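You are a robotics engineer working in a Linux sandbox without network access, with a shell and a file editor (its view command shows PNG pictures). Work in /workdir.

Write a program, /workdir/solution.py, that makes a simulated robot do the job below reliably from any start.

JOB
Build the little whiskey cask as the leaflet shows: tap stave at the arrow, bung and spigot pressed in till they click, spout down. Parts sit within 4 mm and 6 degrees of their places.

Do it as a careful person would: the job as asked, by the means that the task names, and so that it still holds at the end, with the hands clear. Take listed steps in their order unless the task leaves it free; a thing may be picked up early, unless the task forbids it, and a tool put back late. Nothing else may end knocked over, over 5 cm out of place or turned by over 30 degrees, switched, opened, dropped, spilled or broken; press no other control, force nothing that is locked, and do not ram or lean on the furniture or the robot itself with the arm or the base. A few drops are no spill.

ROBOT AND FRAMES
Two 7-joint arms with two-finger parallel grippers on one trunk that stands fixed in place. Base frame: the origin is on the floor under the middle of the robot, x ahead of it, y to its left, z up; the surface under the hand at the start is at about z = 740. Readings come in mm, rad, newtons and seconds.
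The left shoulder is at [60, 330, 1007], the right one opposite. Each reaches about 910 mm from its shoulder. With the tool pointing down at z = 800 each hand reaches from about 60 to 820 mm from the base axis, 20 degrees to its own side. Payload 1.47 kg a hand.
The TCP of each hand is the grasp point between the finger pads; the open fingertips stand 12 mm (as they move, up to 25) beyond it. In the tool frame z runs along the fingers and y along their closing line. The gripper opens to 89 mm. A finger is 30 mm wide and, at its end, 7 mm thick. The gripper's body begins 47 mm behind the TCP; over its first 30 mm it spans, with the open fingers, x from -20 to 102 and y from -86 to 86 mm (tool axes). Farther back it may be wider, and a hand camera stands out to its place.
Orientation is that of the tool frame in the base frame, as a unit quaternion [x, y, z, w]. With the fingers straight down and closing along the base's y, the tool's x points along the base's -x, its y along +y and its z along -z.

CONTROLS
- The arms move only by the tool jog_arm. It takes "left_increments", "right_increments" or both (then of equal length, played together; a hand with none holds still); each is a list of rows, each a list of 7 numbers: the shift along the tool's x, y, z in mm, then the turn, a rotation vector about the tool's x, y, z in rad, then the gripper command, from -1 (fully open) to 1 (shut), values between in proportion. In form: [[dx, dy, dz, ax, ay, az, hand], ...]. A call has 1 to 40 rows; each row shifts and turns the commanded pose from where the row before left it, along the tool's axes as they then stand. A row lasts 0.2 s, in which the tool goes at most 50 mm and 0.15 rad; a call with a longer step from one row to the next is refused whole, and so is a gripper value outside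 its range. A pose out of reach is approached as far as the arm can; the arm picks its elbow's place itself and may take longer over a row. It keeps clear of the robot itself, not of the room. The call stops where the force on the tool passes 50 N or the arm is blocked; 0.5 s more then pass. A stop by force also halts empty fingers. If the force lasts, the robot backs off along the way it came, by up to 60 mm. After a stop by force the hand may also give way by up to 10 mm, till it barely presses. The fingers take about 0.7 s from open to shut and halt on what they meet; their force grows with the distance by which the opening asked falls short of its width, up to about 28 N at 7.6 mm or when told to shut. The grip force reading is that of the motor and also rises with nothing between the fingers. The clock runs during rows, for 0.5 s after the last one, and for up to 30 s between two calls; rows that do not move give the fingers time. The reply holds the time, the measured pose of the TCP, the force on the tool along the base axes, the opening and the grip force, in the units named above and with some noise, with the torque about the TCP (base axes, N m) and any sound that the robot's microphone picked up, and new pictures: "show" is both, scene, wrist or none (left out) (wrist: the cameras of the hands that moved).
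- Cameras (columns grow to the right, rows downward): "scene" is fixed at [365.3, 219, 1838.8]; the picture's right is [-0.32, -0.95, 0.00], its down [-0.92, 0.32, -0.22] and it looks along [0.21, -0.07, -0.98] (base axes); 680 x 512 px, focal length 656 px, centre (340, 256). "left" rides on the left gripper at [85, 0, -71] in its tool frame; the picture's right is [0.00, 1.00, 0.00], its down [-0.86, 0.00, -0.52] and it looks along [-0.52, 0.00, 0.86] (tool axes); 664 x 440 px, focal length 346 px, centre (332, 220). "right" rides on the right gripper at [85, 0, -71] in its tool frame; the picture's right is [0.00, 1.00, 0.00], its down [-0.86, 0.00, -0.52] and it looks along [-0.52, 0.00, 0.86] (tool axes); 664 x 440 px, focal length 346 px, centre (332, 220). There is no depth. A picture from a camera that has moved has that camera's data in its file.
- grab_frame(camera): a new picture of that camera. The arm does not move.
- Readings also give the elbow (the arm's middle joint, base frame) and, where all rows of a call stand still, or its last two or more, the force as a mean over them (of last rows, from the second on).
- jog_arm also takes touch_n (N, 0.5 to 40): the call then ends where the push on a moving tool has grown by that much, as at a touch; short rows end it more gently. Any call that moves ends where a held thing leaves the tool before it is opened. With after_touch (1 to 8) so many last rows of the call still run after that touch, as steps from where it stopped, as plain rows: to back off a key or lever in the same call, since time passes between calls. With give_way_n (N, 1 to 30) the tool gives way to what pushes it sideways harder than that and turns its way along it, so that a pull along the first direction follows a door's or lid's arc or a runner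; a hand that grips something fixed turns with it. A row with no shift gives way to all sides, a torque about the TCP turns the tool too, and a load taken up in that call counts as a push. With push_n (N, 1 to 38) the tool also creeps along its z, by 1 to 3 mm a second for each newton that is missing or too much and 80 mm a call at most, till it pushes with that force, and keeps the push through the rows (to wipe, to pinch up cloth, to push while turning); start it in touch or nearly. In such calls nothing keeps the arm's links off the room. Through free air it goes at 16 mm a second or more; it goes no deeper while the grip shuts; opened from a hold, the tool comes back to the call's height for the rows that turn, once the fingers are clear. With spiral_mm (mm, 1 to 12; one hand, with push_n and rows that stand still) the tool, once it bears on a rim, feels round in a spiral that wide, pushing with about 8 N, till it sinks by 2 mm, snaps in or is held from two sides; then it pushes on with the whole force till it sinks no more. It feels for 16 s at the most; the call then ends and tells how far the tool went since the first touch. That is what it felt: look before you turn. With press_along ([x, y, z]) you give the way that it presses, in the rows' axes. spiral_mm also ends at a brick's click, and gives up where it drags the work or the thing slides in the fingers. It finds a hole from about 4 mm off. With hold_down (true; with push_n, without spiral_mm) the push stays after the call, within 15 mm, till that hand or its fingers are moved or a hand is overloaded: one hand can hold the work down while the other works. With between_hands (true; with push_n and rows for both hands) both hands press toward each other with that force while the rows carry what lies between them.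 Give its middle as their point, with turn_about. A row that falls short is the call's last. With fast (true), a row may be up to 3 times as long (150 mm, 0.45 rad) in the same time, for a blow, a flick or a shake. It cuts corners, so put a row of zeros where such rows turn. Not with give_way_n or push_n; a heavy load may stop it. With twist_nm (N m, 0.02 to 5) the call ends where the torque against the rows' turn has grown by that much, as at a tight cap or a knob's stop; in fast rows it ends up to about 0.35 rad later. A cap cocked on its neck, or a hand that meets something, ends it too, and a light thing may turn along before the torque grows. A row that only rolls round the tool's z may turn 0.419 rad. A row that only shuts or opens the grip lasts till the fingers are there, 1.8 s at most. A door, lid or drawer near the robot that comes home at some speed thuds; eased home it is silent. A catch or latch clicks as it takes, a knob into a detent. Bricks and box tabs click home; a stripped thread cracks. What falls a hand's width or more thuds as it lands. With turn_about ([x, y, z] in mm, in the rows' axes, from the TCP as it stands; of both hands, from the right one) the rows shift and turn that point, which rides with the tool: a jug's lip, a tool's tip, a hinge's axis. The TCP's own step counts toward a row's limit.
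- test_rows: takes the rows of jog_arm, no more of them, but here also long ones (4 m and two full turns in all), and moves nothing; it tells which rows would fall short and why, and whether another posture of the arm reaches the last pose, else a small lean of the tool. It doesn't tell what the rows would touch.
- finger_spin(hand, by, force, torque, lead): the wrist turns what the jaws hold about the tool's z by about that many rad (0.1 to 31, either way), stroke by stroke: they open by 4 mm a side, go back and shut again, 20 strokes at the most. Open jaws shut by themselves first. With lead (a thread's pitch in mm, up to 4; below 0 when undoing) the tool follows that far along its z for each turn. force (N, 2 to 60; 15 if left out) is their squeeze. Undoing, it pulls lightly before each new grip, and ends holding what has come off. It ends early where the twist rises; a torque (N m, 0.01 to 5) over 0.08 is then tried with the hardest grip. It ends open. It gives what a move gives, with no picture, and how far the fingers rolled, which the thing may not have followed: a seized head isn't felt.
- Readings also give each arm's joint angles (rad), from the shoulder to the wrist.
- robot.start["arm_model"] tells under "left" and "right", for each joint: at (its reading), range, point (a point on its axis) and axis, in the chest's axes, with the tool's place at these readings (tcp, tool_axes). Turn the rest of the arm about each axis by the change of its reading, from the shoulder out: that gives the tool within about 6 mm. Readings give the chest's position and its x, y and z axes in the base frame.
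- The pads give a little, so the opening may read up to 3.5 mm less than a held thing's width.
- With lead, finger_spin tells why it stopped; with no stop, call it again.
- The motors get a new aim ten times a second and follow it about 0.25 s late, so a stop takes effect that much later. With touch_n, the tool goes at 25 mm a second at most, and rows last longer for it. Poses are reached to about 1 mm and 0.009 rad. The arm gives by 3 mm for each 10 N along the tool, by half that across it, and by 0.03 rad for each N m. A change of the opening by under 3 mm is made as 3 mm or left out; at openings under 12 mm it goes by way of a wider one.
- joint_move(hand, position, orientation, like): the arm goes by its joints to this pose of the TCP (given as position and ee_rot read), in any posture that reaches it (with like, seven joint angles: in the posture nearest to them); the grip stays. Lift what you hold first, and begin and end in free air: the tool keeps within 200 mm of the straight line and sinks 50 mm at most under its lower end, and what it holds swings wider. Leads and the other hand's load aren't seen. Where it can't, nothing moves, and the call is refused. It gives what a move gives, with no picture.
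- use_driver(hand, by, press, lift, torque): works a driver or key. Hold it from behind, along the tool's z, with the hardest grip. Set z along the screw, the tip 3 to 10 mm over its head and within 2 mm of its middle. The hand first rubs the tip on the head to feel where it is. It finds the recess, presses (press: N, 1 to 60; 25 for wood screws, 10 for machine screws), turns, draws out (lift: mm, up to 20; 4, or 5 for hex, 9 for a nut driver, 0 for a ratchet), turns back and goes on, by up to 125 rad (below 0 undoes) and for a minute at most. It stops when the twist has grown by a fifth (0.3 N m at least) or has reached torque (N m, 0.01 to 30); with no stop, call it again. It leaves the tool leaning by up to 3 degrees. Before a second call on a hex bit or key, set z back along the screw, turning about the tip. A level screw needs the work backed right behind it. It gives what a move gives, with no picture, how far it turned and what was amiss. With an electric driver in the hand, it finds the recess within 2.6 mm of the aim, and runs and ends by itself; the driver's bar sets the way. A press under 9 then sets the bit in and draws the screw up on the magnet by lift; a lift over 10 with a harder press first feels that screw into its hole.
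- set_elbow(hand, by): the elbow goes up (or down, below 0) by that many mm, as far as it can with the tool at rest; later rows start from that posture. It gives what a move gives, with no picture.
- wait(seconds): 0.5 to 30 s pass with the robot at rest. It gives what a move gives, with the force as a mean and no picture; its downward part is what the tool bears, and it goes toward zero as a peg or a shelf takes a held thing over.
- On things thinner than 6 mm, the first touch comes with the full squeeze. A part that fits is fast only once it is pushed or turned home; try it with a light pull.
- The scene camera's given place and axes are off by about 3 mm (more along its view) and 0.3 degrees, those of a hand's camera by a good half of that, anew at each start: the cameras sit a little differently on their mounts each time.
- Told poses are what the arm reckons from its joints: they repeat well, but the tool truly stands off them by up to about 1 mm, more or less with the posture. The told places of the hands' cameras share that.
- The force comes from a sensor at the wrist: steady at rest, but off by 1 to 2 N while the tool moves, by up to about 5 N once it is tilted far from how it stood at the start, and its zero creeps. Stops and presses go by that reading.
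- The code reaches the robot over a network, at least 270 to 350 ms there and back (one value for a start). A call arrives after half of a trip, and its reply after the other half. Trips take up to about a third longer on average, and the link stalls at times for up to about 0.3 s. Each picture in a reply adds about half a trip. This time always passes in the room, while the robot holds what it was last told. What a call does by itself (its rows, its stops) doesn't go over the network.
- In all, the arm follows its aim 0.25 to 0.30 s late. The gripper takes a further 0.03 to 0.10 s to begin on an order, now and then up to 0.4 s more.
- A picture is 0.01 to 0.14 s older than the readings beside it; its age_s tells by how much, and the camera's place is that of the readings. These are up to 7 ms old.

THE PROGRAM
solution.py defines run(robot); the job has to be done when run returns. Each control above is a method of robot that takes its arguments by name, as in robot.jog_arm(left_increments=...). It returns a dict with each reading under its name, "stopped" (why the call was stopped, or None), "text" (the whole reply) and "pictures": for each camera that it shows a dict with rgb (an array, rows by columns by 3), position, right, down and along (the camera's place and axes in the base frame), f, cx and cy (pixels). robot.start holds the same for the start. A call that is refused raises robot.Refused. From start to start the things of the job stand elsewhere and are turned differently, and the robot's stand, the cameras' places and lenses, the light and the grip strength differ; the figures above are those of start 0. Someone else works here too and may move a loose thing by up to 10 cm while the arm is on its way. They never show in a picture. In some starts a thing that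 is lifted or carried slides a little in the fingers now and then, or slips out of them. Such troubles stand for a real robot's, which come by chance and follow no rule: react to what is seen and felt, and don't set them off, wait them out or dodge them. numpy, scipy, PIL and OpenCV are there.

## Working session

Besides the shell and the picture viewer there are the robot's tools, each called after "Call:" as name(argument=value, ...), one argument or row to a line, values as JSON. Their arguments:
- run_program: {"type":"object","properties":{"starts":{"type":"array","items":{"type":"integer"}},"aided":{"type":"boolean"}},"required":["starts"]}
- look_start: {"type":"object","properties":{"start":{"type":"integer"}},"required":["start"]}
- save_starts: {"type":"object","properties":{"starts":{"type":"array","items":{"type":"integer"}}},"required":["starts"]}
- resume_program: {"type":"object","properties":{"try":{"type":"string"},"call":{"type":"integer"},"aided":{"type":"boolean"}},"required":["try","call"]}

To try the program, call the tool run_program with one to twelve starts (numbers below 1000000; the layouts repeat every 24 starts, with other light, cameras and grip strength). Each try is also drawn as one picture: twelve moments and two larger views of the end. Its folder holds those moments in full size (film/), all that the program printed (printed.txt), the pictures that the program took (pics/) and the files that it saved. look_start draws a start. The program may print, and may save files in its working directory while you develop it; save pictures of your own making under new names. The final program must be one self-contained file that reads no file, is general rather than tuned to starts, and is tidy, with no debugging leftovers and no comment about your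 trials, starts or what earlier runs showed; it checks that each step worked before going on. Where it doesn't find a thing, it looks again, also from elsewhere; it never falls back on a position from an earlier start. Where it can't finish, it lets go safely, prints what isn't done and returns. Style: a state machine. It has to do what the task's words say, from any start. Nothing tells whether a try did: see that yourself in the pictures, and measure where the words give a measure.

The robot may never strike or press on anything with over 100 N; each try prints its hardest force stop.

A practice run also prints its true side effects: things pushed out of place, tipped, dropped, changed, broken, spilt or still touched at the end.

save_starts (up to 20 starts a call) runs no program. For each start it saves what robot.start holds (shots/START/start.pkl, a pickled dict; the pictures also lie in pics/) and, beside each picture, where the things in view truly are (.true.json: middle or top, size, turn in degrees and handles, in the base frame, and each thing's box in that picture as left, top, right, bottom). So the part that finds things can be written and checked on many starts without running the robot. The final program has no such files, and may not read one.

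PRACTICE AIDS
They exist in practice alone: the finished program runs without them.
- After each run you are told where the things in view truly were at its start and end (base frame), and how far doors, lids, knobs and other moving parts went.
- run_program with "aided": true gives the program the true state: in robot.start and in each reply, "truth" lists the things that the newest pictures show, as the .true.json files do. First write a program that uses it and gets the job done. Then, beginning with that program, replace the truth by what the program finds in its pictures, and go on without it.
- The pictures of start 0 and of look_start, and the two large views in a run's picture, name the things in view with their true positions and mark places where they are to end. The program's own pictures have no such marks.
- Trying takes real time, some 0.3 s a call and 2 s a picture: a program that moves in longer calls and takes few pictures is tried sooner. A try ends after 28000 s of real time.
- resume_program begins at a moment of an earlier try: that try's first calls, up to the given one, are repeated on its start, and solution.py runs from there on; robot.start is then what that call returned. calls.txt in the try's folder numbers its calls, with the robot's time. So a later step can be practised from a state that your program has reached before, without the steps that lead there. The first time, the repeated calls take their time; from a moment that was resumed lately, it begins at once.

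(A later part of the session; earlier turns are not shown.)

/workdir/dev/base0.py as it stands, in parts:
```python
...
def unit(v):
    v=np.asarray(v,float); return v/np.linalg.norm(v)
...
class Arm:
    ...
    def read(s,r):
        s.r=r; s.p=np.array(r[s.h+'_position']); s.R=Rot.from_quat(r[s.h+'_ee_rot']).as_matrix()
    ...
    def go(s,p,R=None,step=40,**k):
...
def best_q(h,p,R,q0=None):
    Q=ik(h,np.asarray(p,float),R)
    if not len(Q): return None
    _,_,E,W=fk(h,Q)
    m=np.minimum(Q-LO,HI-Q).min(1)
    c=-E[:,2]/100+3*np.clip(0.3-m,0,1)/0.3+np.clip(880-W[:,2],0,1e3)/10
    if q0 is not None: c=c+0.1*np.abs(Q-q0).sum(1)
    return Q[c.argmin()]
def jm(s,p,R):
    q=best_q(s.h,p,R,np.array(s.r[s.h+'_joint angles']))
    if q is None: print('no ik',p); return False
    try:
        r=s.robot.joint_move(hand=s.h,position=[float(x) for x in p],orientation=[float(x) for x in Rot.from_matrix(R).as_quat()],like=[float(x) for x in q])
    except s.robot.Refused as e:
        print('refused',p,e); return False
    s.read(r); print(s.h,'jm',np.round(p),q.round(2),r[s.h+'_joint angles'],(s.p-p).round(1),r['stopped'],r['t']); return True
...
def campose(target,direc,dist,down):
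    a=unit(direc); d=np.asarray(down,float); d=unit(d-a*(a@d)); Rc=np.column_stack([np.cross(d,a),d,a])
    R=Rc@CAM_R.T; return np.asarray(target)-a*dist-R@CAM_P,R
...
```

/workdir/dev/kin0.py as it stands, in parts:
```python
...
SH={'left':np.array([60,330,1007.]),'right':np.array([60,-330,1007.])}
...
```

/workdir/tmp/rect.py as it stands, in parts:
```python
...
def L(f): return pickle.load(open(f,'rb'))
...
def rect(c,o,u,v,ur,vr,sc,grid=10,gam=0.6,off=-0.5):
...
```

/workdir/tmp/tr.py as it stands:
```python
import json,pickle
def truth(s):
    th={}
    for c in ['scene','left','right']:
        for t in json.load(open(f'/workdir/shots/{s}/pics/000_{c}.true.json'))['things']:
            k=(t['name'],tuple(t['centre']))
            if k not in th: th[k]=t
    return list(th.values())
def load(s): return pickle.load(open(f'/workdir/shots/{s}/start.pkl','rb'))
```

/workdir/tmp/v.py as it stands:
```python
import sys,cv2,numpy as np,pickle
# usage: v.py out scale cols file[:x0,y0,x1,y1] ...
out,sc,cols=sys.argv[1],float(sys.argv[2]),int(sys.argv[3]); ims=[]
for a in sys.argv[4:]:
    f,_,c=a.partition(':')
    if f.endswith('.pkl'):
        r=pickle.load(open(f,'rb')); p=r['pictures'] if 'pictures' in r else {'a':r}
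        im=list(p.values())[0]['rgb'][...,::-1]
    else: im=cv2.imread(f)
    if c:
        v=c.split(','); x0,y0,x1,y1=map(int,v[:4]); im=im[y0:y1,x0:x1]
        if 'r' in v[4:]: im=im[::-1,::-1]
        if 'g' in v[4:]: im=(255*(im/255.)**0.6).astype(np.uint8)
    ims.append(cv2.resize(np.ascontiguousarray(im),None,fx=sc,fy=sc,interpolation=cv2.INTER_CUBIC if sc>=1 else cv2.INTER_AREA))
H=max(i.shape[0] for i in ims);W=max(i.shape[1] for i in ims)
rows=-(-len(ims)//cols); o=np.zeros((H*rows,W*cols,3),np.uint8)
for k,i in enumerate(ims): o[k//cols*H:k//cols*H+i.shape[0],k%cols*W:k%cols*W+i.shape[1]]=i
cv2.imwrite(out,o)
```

View /workdir/tmp/a.png

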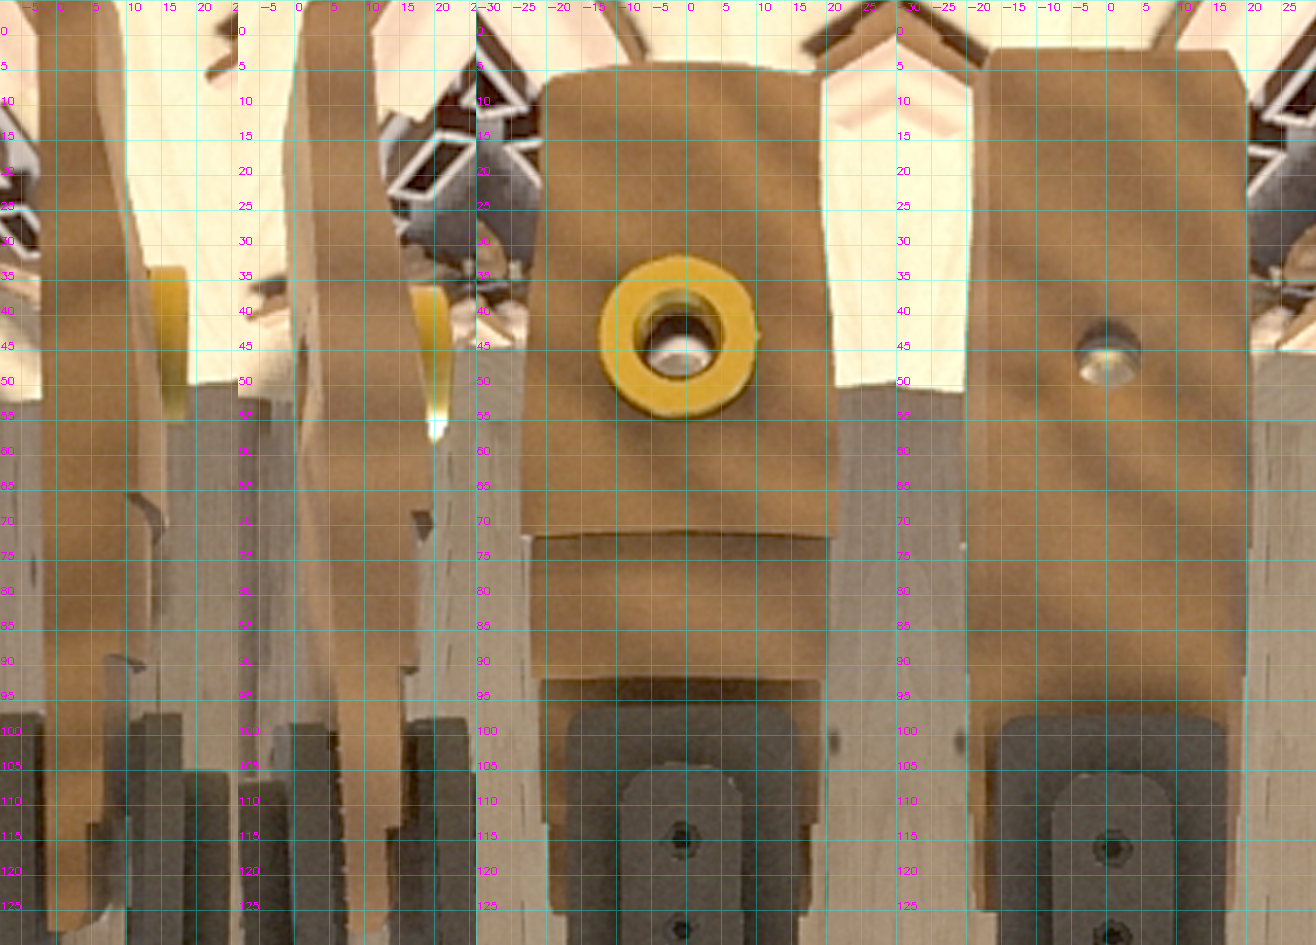

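```bash
cd /workdir/tmp; python3 - <<'E'
from rect import *
D='../runs/006_start1/'
ims=[]
X,Y,Z=np.eye(3)
c=L(D+'stand_t0.pkl')['pictures']['left'];print(c['position'],c['along'])
ims.append(rect(c,[593+12.5,60,782],Y,X,(-75,75),(-105,75),3.2,grid=10))
c=L(D+'stand_o0.pkl')['pictures']['left'];print(c['position'],c['along'])
ims.append(rect(c,[593+12.5,60,782],Y,X,(-75,75),(-105,75),3.2,grid=10))
c=L(D+'stand_o90.pkl')['pictures']['left'];print(c['position'],c['along'])
ims.append(rect(c,[593+12.5,60,782],Y,X,(-75,75),(-105,75),3.2,grid=10))
c=L(D+'iront.pkl')['pictures']['right'];print(c['position'],c['along'])
ims.append(rect(c,[414,-52,753],Y,X,(-75,75),(-70,70),3.2,grid=10))
c=L(D+'brasst.pkl')['pictures']['right'];print(c['position'],c['along'])
ims.append(rect(c,[423,-285,753],Y,X,(-75,75),(-70,70),3.2,grid=10))
c=L(D+'heado.pkl')['pictures']['right'];print(c['position'],c['along'])
ims.append(rect(c,[826,-271,740],Y,[-.6,0,-.8],(-75,75),(-70,70),3.2,grid=10))
cv2.imwrite('a.png',np.vstack([np.hstack(ims[:3]),np.hstack(ims[3:])]))
E
```

```text
[594.7  61.3 968.9] [ 0.0065  0.0022 -1.    ]
[718.   61.7 925.3] [-6.247e-01 -5.000e-04 -7.809e-01]
[593.3 184.8 924.4] [-0.0021 -0.6267 -0.7793]
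[379.7 -52.5 922.1] [ 1.966e-01  6.000e-04 -9.805e-01]
[ 387.3 -284.9  921.6] [ 1.971e-01  4.000e-04 -9.804e-01]
[ 684.4 -271.5  859.5] [ 7.956e-01  1.000e-04 -6.057e-01]
```

View /workdir/tmp/a.png

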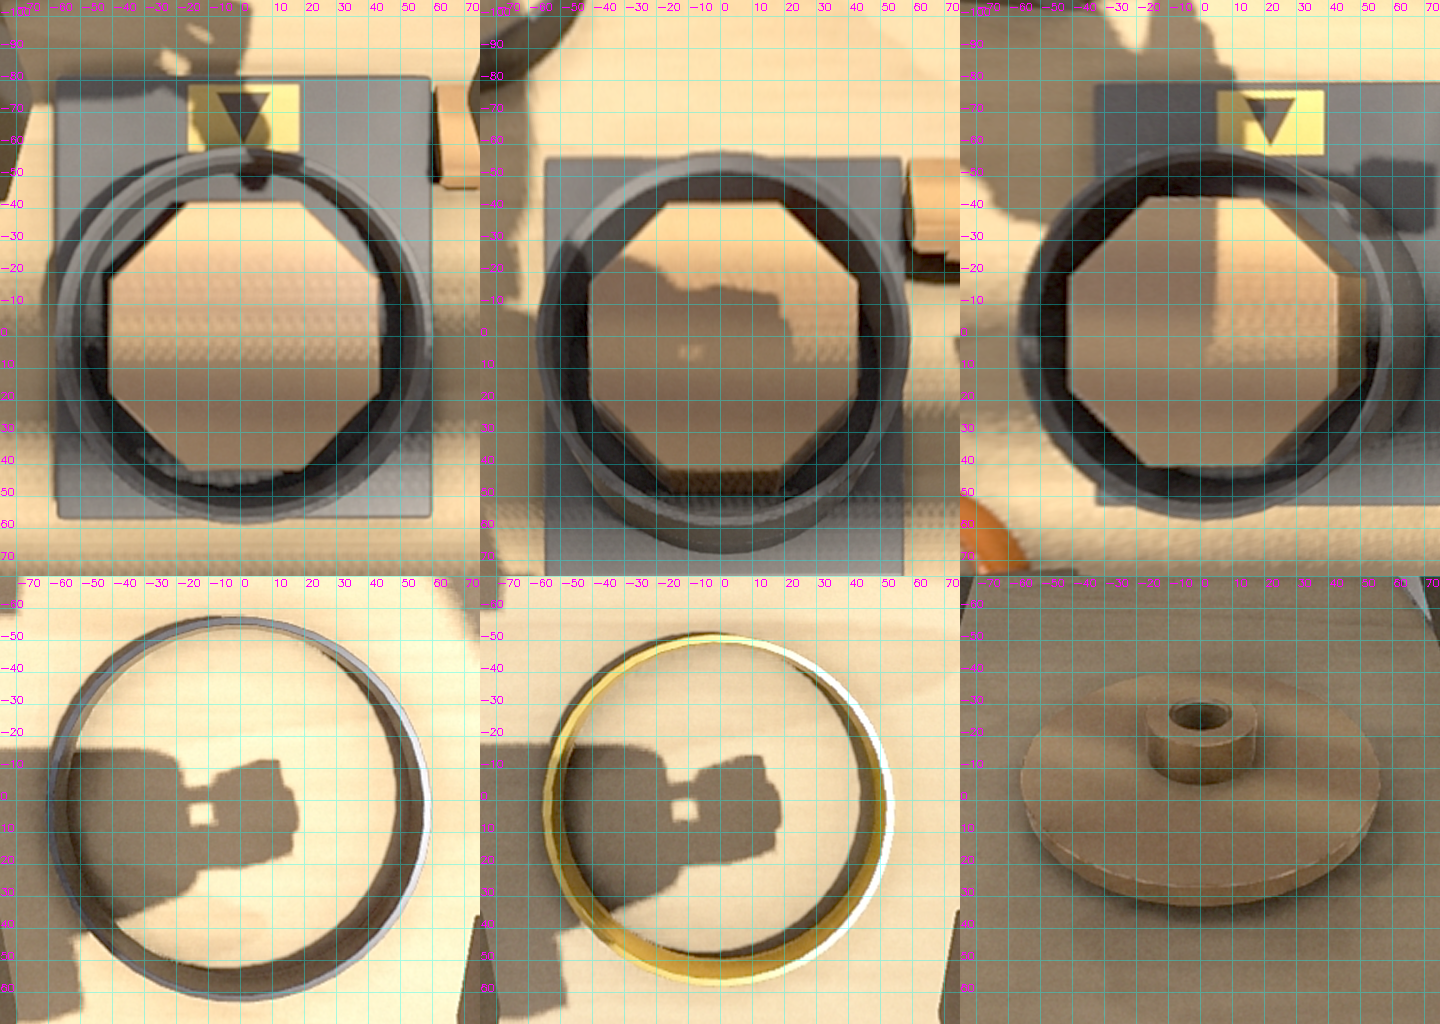

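```bash
cd /workdir
stat -c '%y %n' runs/006_start1/solution.py runs/006_start1/film.png
cat > solution.py <<'E'
import sys; sys.path.insert(0,'/workdir/dev')
from base0 import *
def view(A,cam,tg,dn,name,joint=False):
    cam=np.array(cam,float); d=np.array(tg,float)-cam
    p,R=campose(tg,d,np.linalg.norm(d),dn); t=time.time()
    if joint: A.jm(p,R)
    else: A.go(p,R,step=48)
    t1=time.time(); r=A.robot.grab_frame(camera=A.h); r['readings']=A.r; pickle.dump(r,open(name+'.pkl','wb'))
    print('time',round(t1-t,1),round(time.time()-t1,1),A.r['t'],file=LOG)
def run(robot):
    global LOG
    LOG=open('log.txt','w'); sys.stdout=LOG
    L=Arm(robot,'left'); R=Arm(robot,'right'); dn=[-1,0,0]
    view(R,[500,-230,1130],[520,-180,740],dn,'r0',True)
    view(L,[480,450,1130],[530,410,740],dn,'l0',True)
    view(L,[780,480,1130],[760,420,740],dn,'l1')
    view(L,[760,200,1130],[750,240,740],dn,'l2')
    view(L,[460,170,1130],[520,210,740],dn,'l3')
    view(L,[620,330,1080],[620,330,740],dn,'l4')
    L.go([450,450,1050])
    view(R,[740,-200,1130],[740,-150,740],dn,'r1')
    view(R,[620,0,1100],[650,40,740],dn,'r2')
    pickle.dump(robot.grab_frame(camera='scene'),open('s.pkl','wb'))
    LOG.flush()
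E
```

```text
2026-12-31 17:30:11.036406030 +0000 runs/006_start1/solution.py
1970-01-01 00:00:00.000000000 +0000 runs/006_start1/film.png
```

Call:
run_program(
  starts=[0,1],
)

```text
start 0: the program ran to its end; ended at 31 s after 18 calls; force stops 0; side effects: none; picture: runs/007_start0/film.png
truly, at the start (base frame, mm): cask stand middle [509.0, 125.0, 761.0], turned -91.0 degrees; tap stave middle [542.0, 460.0, 808.0], turned -101.0 degrees; oak stave middle [531.0, 389.0, 808.0], turned -100.0 degrees; oak stave middle [509.0, 321.0, 808.0], turned -100.0 degrees; oak stave middle [688.0, 483.0, 749.0], turned -99.0 degrees; oak stave middle [593.0, 482.0, 754.0], turned 163.0 degrees; oak stave middle [541.0, 308.0, 799.0], turned -119.0 degrees; oak stave middle [900.0, 415.0, 748.0], turned -165.0 degrees; oak stave middle [808.0, 397.0, 748.0], turned 172.0 degrees; iron hoop middle [528.0, -62.0, 746.0], turned 90.0 degrees; copper hoop middle [708.0, -57.0, 746.0], turned -86.0 degrees; brass hoop middle [516.0, -211.0, 746.0], turned 112.0 degrees; cask head middle [774.0, -216.0, 754.0], turned 81.0 degrees; bung middle [763.0, 63.0, 752.0], turned 91.0 degrees; brass spigot middle [676.0, 107.0, 773.0], turned -86.0 degrees; finial middle [570.0, -355.0, 759.0], turned -90.0 degrees
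truly, at the end (base frame, mm): cask stand middle [509.0, 125.0, 761.0], turned -91.0 degrees; tap stave middle [542.0, 460.0, 808.0], turned -101.0 degrees; oak stave middle [531.0, 389.0, 808.0], turned -100.0 degrees; oak stave middle [509.0, 321.0, 808.0], turned -100.0 degrees; oak stave middle [688.0, 483.0, 749.0], turned -99.0 degrees; oak stave middle [593.0, 482.0, 754.0], turned 163.0 degrees; oak stave middle [541.0, 308.0, 799.0], turned -119.0 degrees; oak stave middle [900.0, 415.0, 748.0], turned -165.0 degrees; oak stave middle [808.0, 397.0, 748.0], turned 172.0 degrees; iron hoop middle [528.0, -62.0, 746.0], turned 90.0 degrees; copper hoop middle [708.0, -57.0, 746.0], turned -86.0 degrees; brass hoop middle [516.0, -211.0, 746.0], turned 112.0 degrees; cask head middle [774.0, -216.0, 754.0], turned 81.0 degrees; bung middle [763.0, 63.0, 752.0], turned 91.0 degrees; brass spigot middle [676.0, 107.0, 773.0], turned -86.0 degrees; tap holder middle [677.0, 82.0, 753.0], turned -86.0 degrees

start 1: the program ran to its end; ended at 33 s after 18 calls; force stops 0; side effects: none; picture: runs/007_start1/film.png
truly, at the start (base frame, mm): cask stand middle [593.0, 60.0, 761.0], turned -90.0 degrees; tap stave middle [566.0, 357.0, 808.0], turned -90.0 degrees; oak stave middle [400.0, 251.0, 748.0], turned 122.0 degrees; oak stave middle [534.0, 193.0, 749.0], turned 0.0 degrees; oak stave middle [590.0, 432.0, 748.0], turned -151.0 degrees; oak stave middle [670.0, 298.0, 768.0], turned 82.0 degrees; oak stave middle [618.0, 220.0, 808.0], turned 33.0 degrees; oak stave middle [710.0, 451.0, 748.0], turned 106.0 degrees; oak stave middle [691.0, 382.0, 755.0], turned -172.0 degrees; iron hoop middle [414.0, -52.0, 746.0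], turned -78.0 degrees; copper hoop middle [724.0, -100.0, 746.0], turned -84.0 degrees; brass hoop middle [423.0, -285.0, 746.0], turned -151.0 degrees; cask head middle [826.0, -271.0, 754.0], turned 114.0 degrees; bung middle [761.0, 12.0, 762.0], turned -84.0 degrees; brass spigot middle [757.0, 65.0, 773.0], turned -84.0 degrees; finial middle [570.0, -405.0, 759.0], turned -90.0 degrees
truly, at the end (base frame, mm): cask stand middle [593.0, 60.0, 761.0], turned -90.0 degrees; tap stave middle [566.0, 357.0, 808.0], turned -90.0 degrees; oak stave middle [400.0, 251.0, 748.0], turned 122.0 degrees; oak stave middle [534.0, 193.0, 749.0], turned 0.0 degrees; oak stave middle [590.0, 432.0, 748.0], turned -151.0 degrees; oak stave middle [670.0, 298.0, 768.0], turned 82.0 degrees; oak stave middle [618.0, 220.0, 808.0], turned 33.0 degrees; oak stave middle [710.0, 451.0, 748.0], turned 106.0 degrees; oak stave middle [691.0, 382.0, 755.0], turned -172.0 degrees; iron hoop middle [414.0, -52.0, 746.0], turned -78.0 degrees; copper hoop middle [724.0, -100.0, 746.0], turned -84.0 degrees; brass hoop middle [423.0, -285.0, 746.0], turned -151.0 degrees; cask head middle [826.0, -271.0, 754.0], turned 114.0 degrees; bung middle [761.0, 12.0, 762.0], turned -84.0 degrees; brass spigot middle [757.0, 65.0, 773.0], turned -84.0 degrees; tap holder middle [758.0, 40.0, 753.0], turned -84.0 degrees
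```

```bash
cd /workdir; cat runs/*_start1/log.txt | cut -c1-170; ls runs; ps aux | head -20
```

```text
right jm [ 469. -216. 1024.] [ 1.01 -0.23 -0.53  2.1   2.71 -0.69 -2.39] [1.075, -0.243, -0.581, 2.107, 2.679, -0.691, -2.356] [-0.8 -0.1 -0.1] None 4.0
time 2.9 0.8 4.0
left jm [ 458.  439. 1022.] [-0.8  -0.2   0.15  2.2  -2.4  -0.75  2.09] [-0.834, -0.202, 0.187, 2.206, -2.389, -0.761, 2.077] [-0.2 -0.2 -0. ] None 8.6
time 3.6 0.8 8.6
left go [ 738.8  464.4 1028.4] err [-54.8  -4.1   0.1] 2.22 None [-0.297, 0.969, -0.141, 0.412, -2.721, -1.309, 2.819] [0.6, -1.2, 0.9]
time 2.1 0.6 12.0
left go [ 721.3  210.6 1026.8] err [-13.9  81.9  -1.6] 4.63 None [0.192, 1.0, -0.716, 0.41, -2.512, -1.29, 3.049] [0.5, -1.2, 0.9]
time 2.3 0.7 15.9
left go [ 440.3  181.1 1021.6] err [-1.2  1.  -0.5] 0.23 None [2.126, 0.866, -2.161, 2.232, -2.295, -0.817, 2.738] [0.2, -1.6, 1.0]
time 1.9 0.6 19.3
left go [584.  330.  975.3] err [ 1.3 -0.3  0.4] 0.13 None [0.962, 0.51, -1.36, 1.812, -2.241, -0.817, 2.395] [0.2, -1.1, 0.8]
time 1.3 0.7 21.7
left go [ 450.  450. 1050.] err [-0.8 -0.5  0.1] 0.35 None [1.536, 0.325, -2.269, 2.047, -2.409, -0.977, 2.11] [0.7, -1.5, 0.4]
right go [ 704.  -186.7 1026.1] err [-2.9 -0.  -0.2] 0.19 None [0.129, 0.962, 0.522, 0.456, 2.625, -1.222, -2.744] [-0.1, -0.6, -0.5]
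time 2.8 0.9 27.9
right go [592.8  11.9 993.3] err [ 0.8 -1.6  0.1] 0.2 None [0.525, 0.653, 0.384, 1.152, 2.395, -0.941, -2.012] [-0.3, -0.4, -0.3]
time 2.0 0.6 31.3
002_start1
004_start0
005_start0
006_start1
007_start0
007_start1
USER       PID %CPU %MEM    VSZ   RSS TTY      STAT START   TIME COMMAND
root         1  0.1  0.3  67008 14692 ?        S<Ll 15:15   0:14 /process_api --firecracker-init --addr 0.0.0.0:2024 --max-ws-buffer-size 32768 --block-local-connections --log-vsock-port 5002 --control-vsock-port 5001 --listen-vsock-port 2024 --tcp-readiness-only --auth-required
root         2  0.0  0.0      0     0 ?        S    15:15   0:00 [kthreadd]
root         3  0.0  0.0      0     0 ?        S    15:15   0:00 [pool_workqueue_release]
root         4  0.0  0.0      0     0 ?        I<   15:15   0:00 [kworker/R-rcu_gp]
root         5  0.0  0.0      0     0 ?        I<   15:15   0:00 [kworker/R-sync_wq]
root         6  0.0  0.0      0     0 ?        I<   15:15   0:00 [kworker/R-kvfree_rcu_reclaim]
root         7  0.0  0.0      0     0 ?        I<   15:15   0:00 [kworker/R-slub_flushwq]
root         8  0.0  0.0      0     0 ?        I<   15:15   0:00 [kworker/R-netns]
root         9  0.0  0.0      0     0 ?        I    15:15   0:00 [kworker/0:0-cgroup_pidlist_destroy]
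root        10  0.0  0.0      0     0 ?        I<   15:15   0:00 [kworker/0:0H-kblockd]
root        12  0.0  0.0      0     0 ?        I    15:15   0:00 [kworker/u8:0-ext4-rsv-conversion]
root        13  0.0  0.0      0     0 ?        I<   15:15   0:00 [kworker/R-mm_percpu_wq]
root        14  0.0  0.0      0     0 ?        S    15:15   0:00 [ksoftirqd/0]
root        15  0.0  0.0      0     0 ?        I    15:15   0:00 [rcu_preempt]
root        16  0.0  0.0      0     0 ?        S    15:15   0:00 [rcu_exp_par_gp_kthread_worker/0]
root        17  0.0  0.0      0     0 ?        S    15:15   0:00 [rcu_exp_gp_kthread_worker]
root        18  0.0  0.0      0     0 ?        S    15:15   0:00 [migration/0]
root        19  0.0  0.0      0     0 ?        I<   15:15   0:00 [kworker/R-vmap_drain]
root        20  0.0  0.0      0     0 ?        I<   15:15   0:00 [kworker/R-vmap_drain_helpers]
```

```bash
cd /workdir; python3 - <<'E'
s=open('dev/base0.py').read()
s=s.replace("c=-E[:,2]/100+","c=np.abs(Q[:,2])*.7+np.abs(Q[:,4])*.7-E[:,2]/200+").replace("0.1*np.abs(Q-q0)","0.03*np.abs(Q-q0)")
open('dev/base0.py','w').write(s)
E
cat > solution.py <<'E'
import sys; sys.path.insert(0,'/workdir/dev')
from base0 import *
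def view(A,cam,tg,name,joint=False):
    cam=np.array(cam,float); d=np.array(tg,float)-cam
    dn=SH[A.h]-cam; dn[2]=0; dn=unit(dn)+[-1,0,0]
    for k in range(10):
        p,R=campose(cam+d,d,np.linalg.norm(d),dn)
        if best_q(A.h,p+[8,0,0],R) is not None: break
        b=SH[A.h]-cam; b[2]=0; cam=cam+unit(b)*15; d=np.array(tg,float)-cam
    if joint: A.jm(p,R)
    else: A.go(p,R,step=48)
    r=A.robot.grab_frame(camera=A.h); r['readings']=A.r; pickle.dump(r,open(name+'.pkl','wb'))
def run(robot):
    LOG=open('log.txt','w'); sys.stdout=LOG; print(time.time())
    L=Arm(robot,'left'); R=Arm(robot,'right'); T={t['name']:np.array(t['centre']) for t in robot.start['truth']}
    view(R,[480,-260,1080],[500,-230,740],'r0',True)
    view(L,[450,470,1080],[490,430,740],'l0',True)
    view(L,[630,490,1080],[630,440,740],'l1')
    view(L,[810,470,1080],[790,430,740],'l2')
    view(L,[780,190,1080],[770,220,740],'l3')
    view(L,[620,150,1080],[620,200,740],'l4')
    view(L,[450,170,1080],[490,210,740],'l5')
    for t in L.r['truth']: T[t['name']]=np.array(t['centre'])
    s=T.get('cask stand',np.array([580,60,760]))
    view(L,s+[-40,70,250],s,'stand0')
    view(L,s+[40,-30,250],s,'stand1')
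    for t in L.r['truth']: T[t['name']]=np.array(t['centre'])
    b=(T.get('bung',np.array([750,30,750]))+T.get('brass spigot',np.array([750,100,770])))/2
    view(L,b+[-70,-40,230],b,'small0')
    view(L,b+[-20,80,230],b,'small1')
    view(L,[620,330,1030],[620,330,740],'l6')
    L.go([450,450,1050])
    view(R,[720,-240,1080],[740,-220,740],'r1')
    view(R,[620,-40,1080],[640,-60,740],'r2')
    pickle.dump(robot.grab_frame(camera='scene'),open('s.pkl','wb'))
    print(time.time()); LOG.flush(); sys.stdout=sys.__stdout__
E
```

```text
(no output)
```

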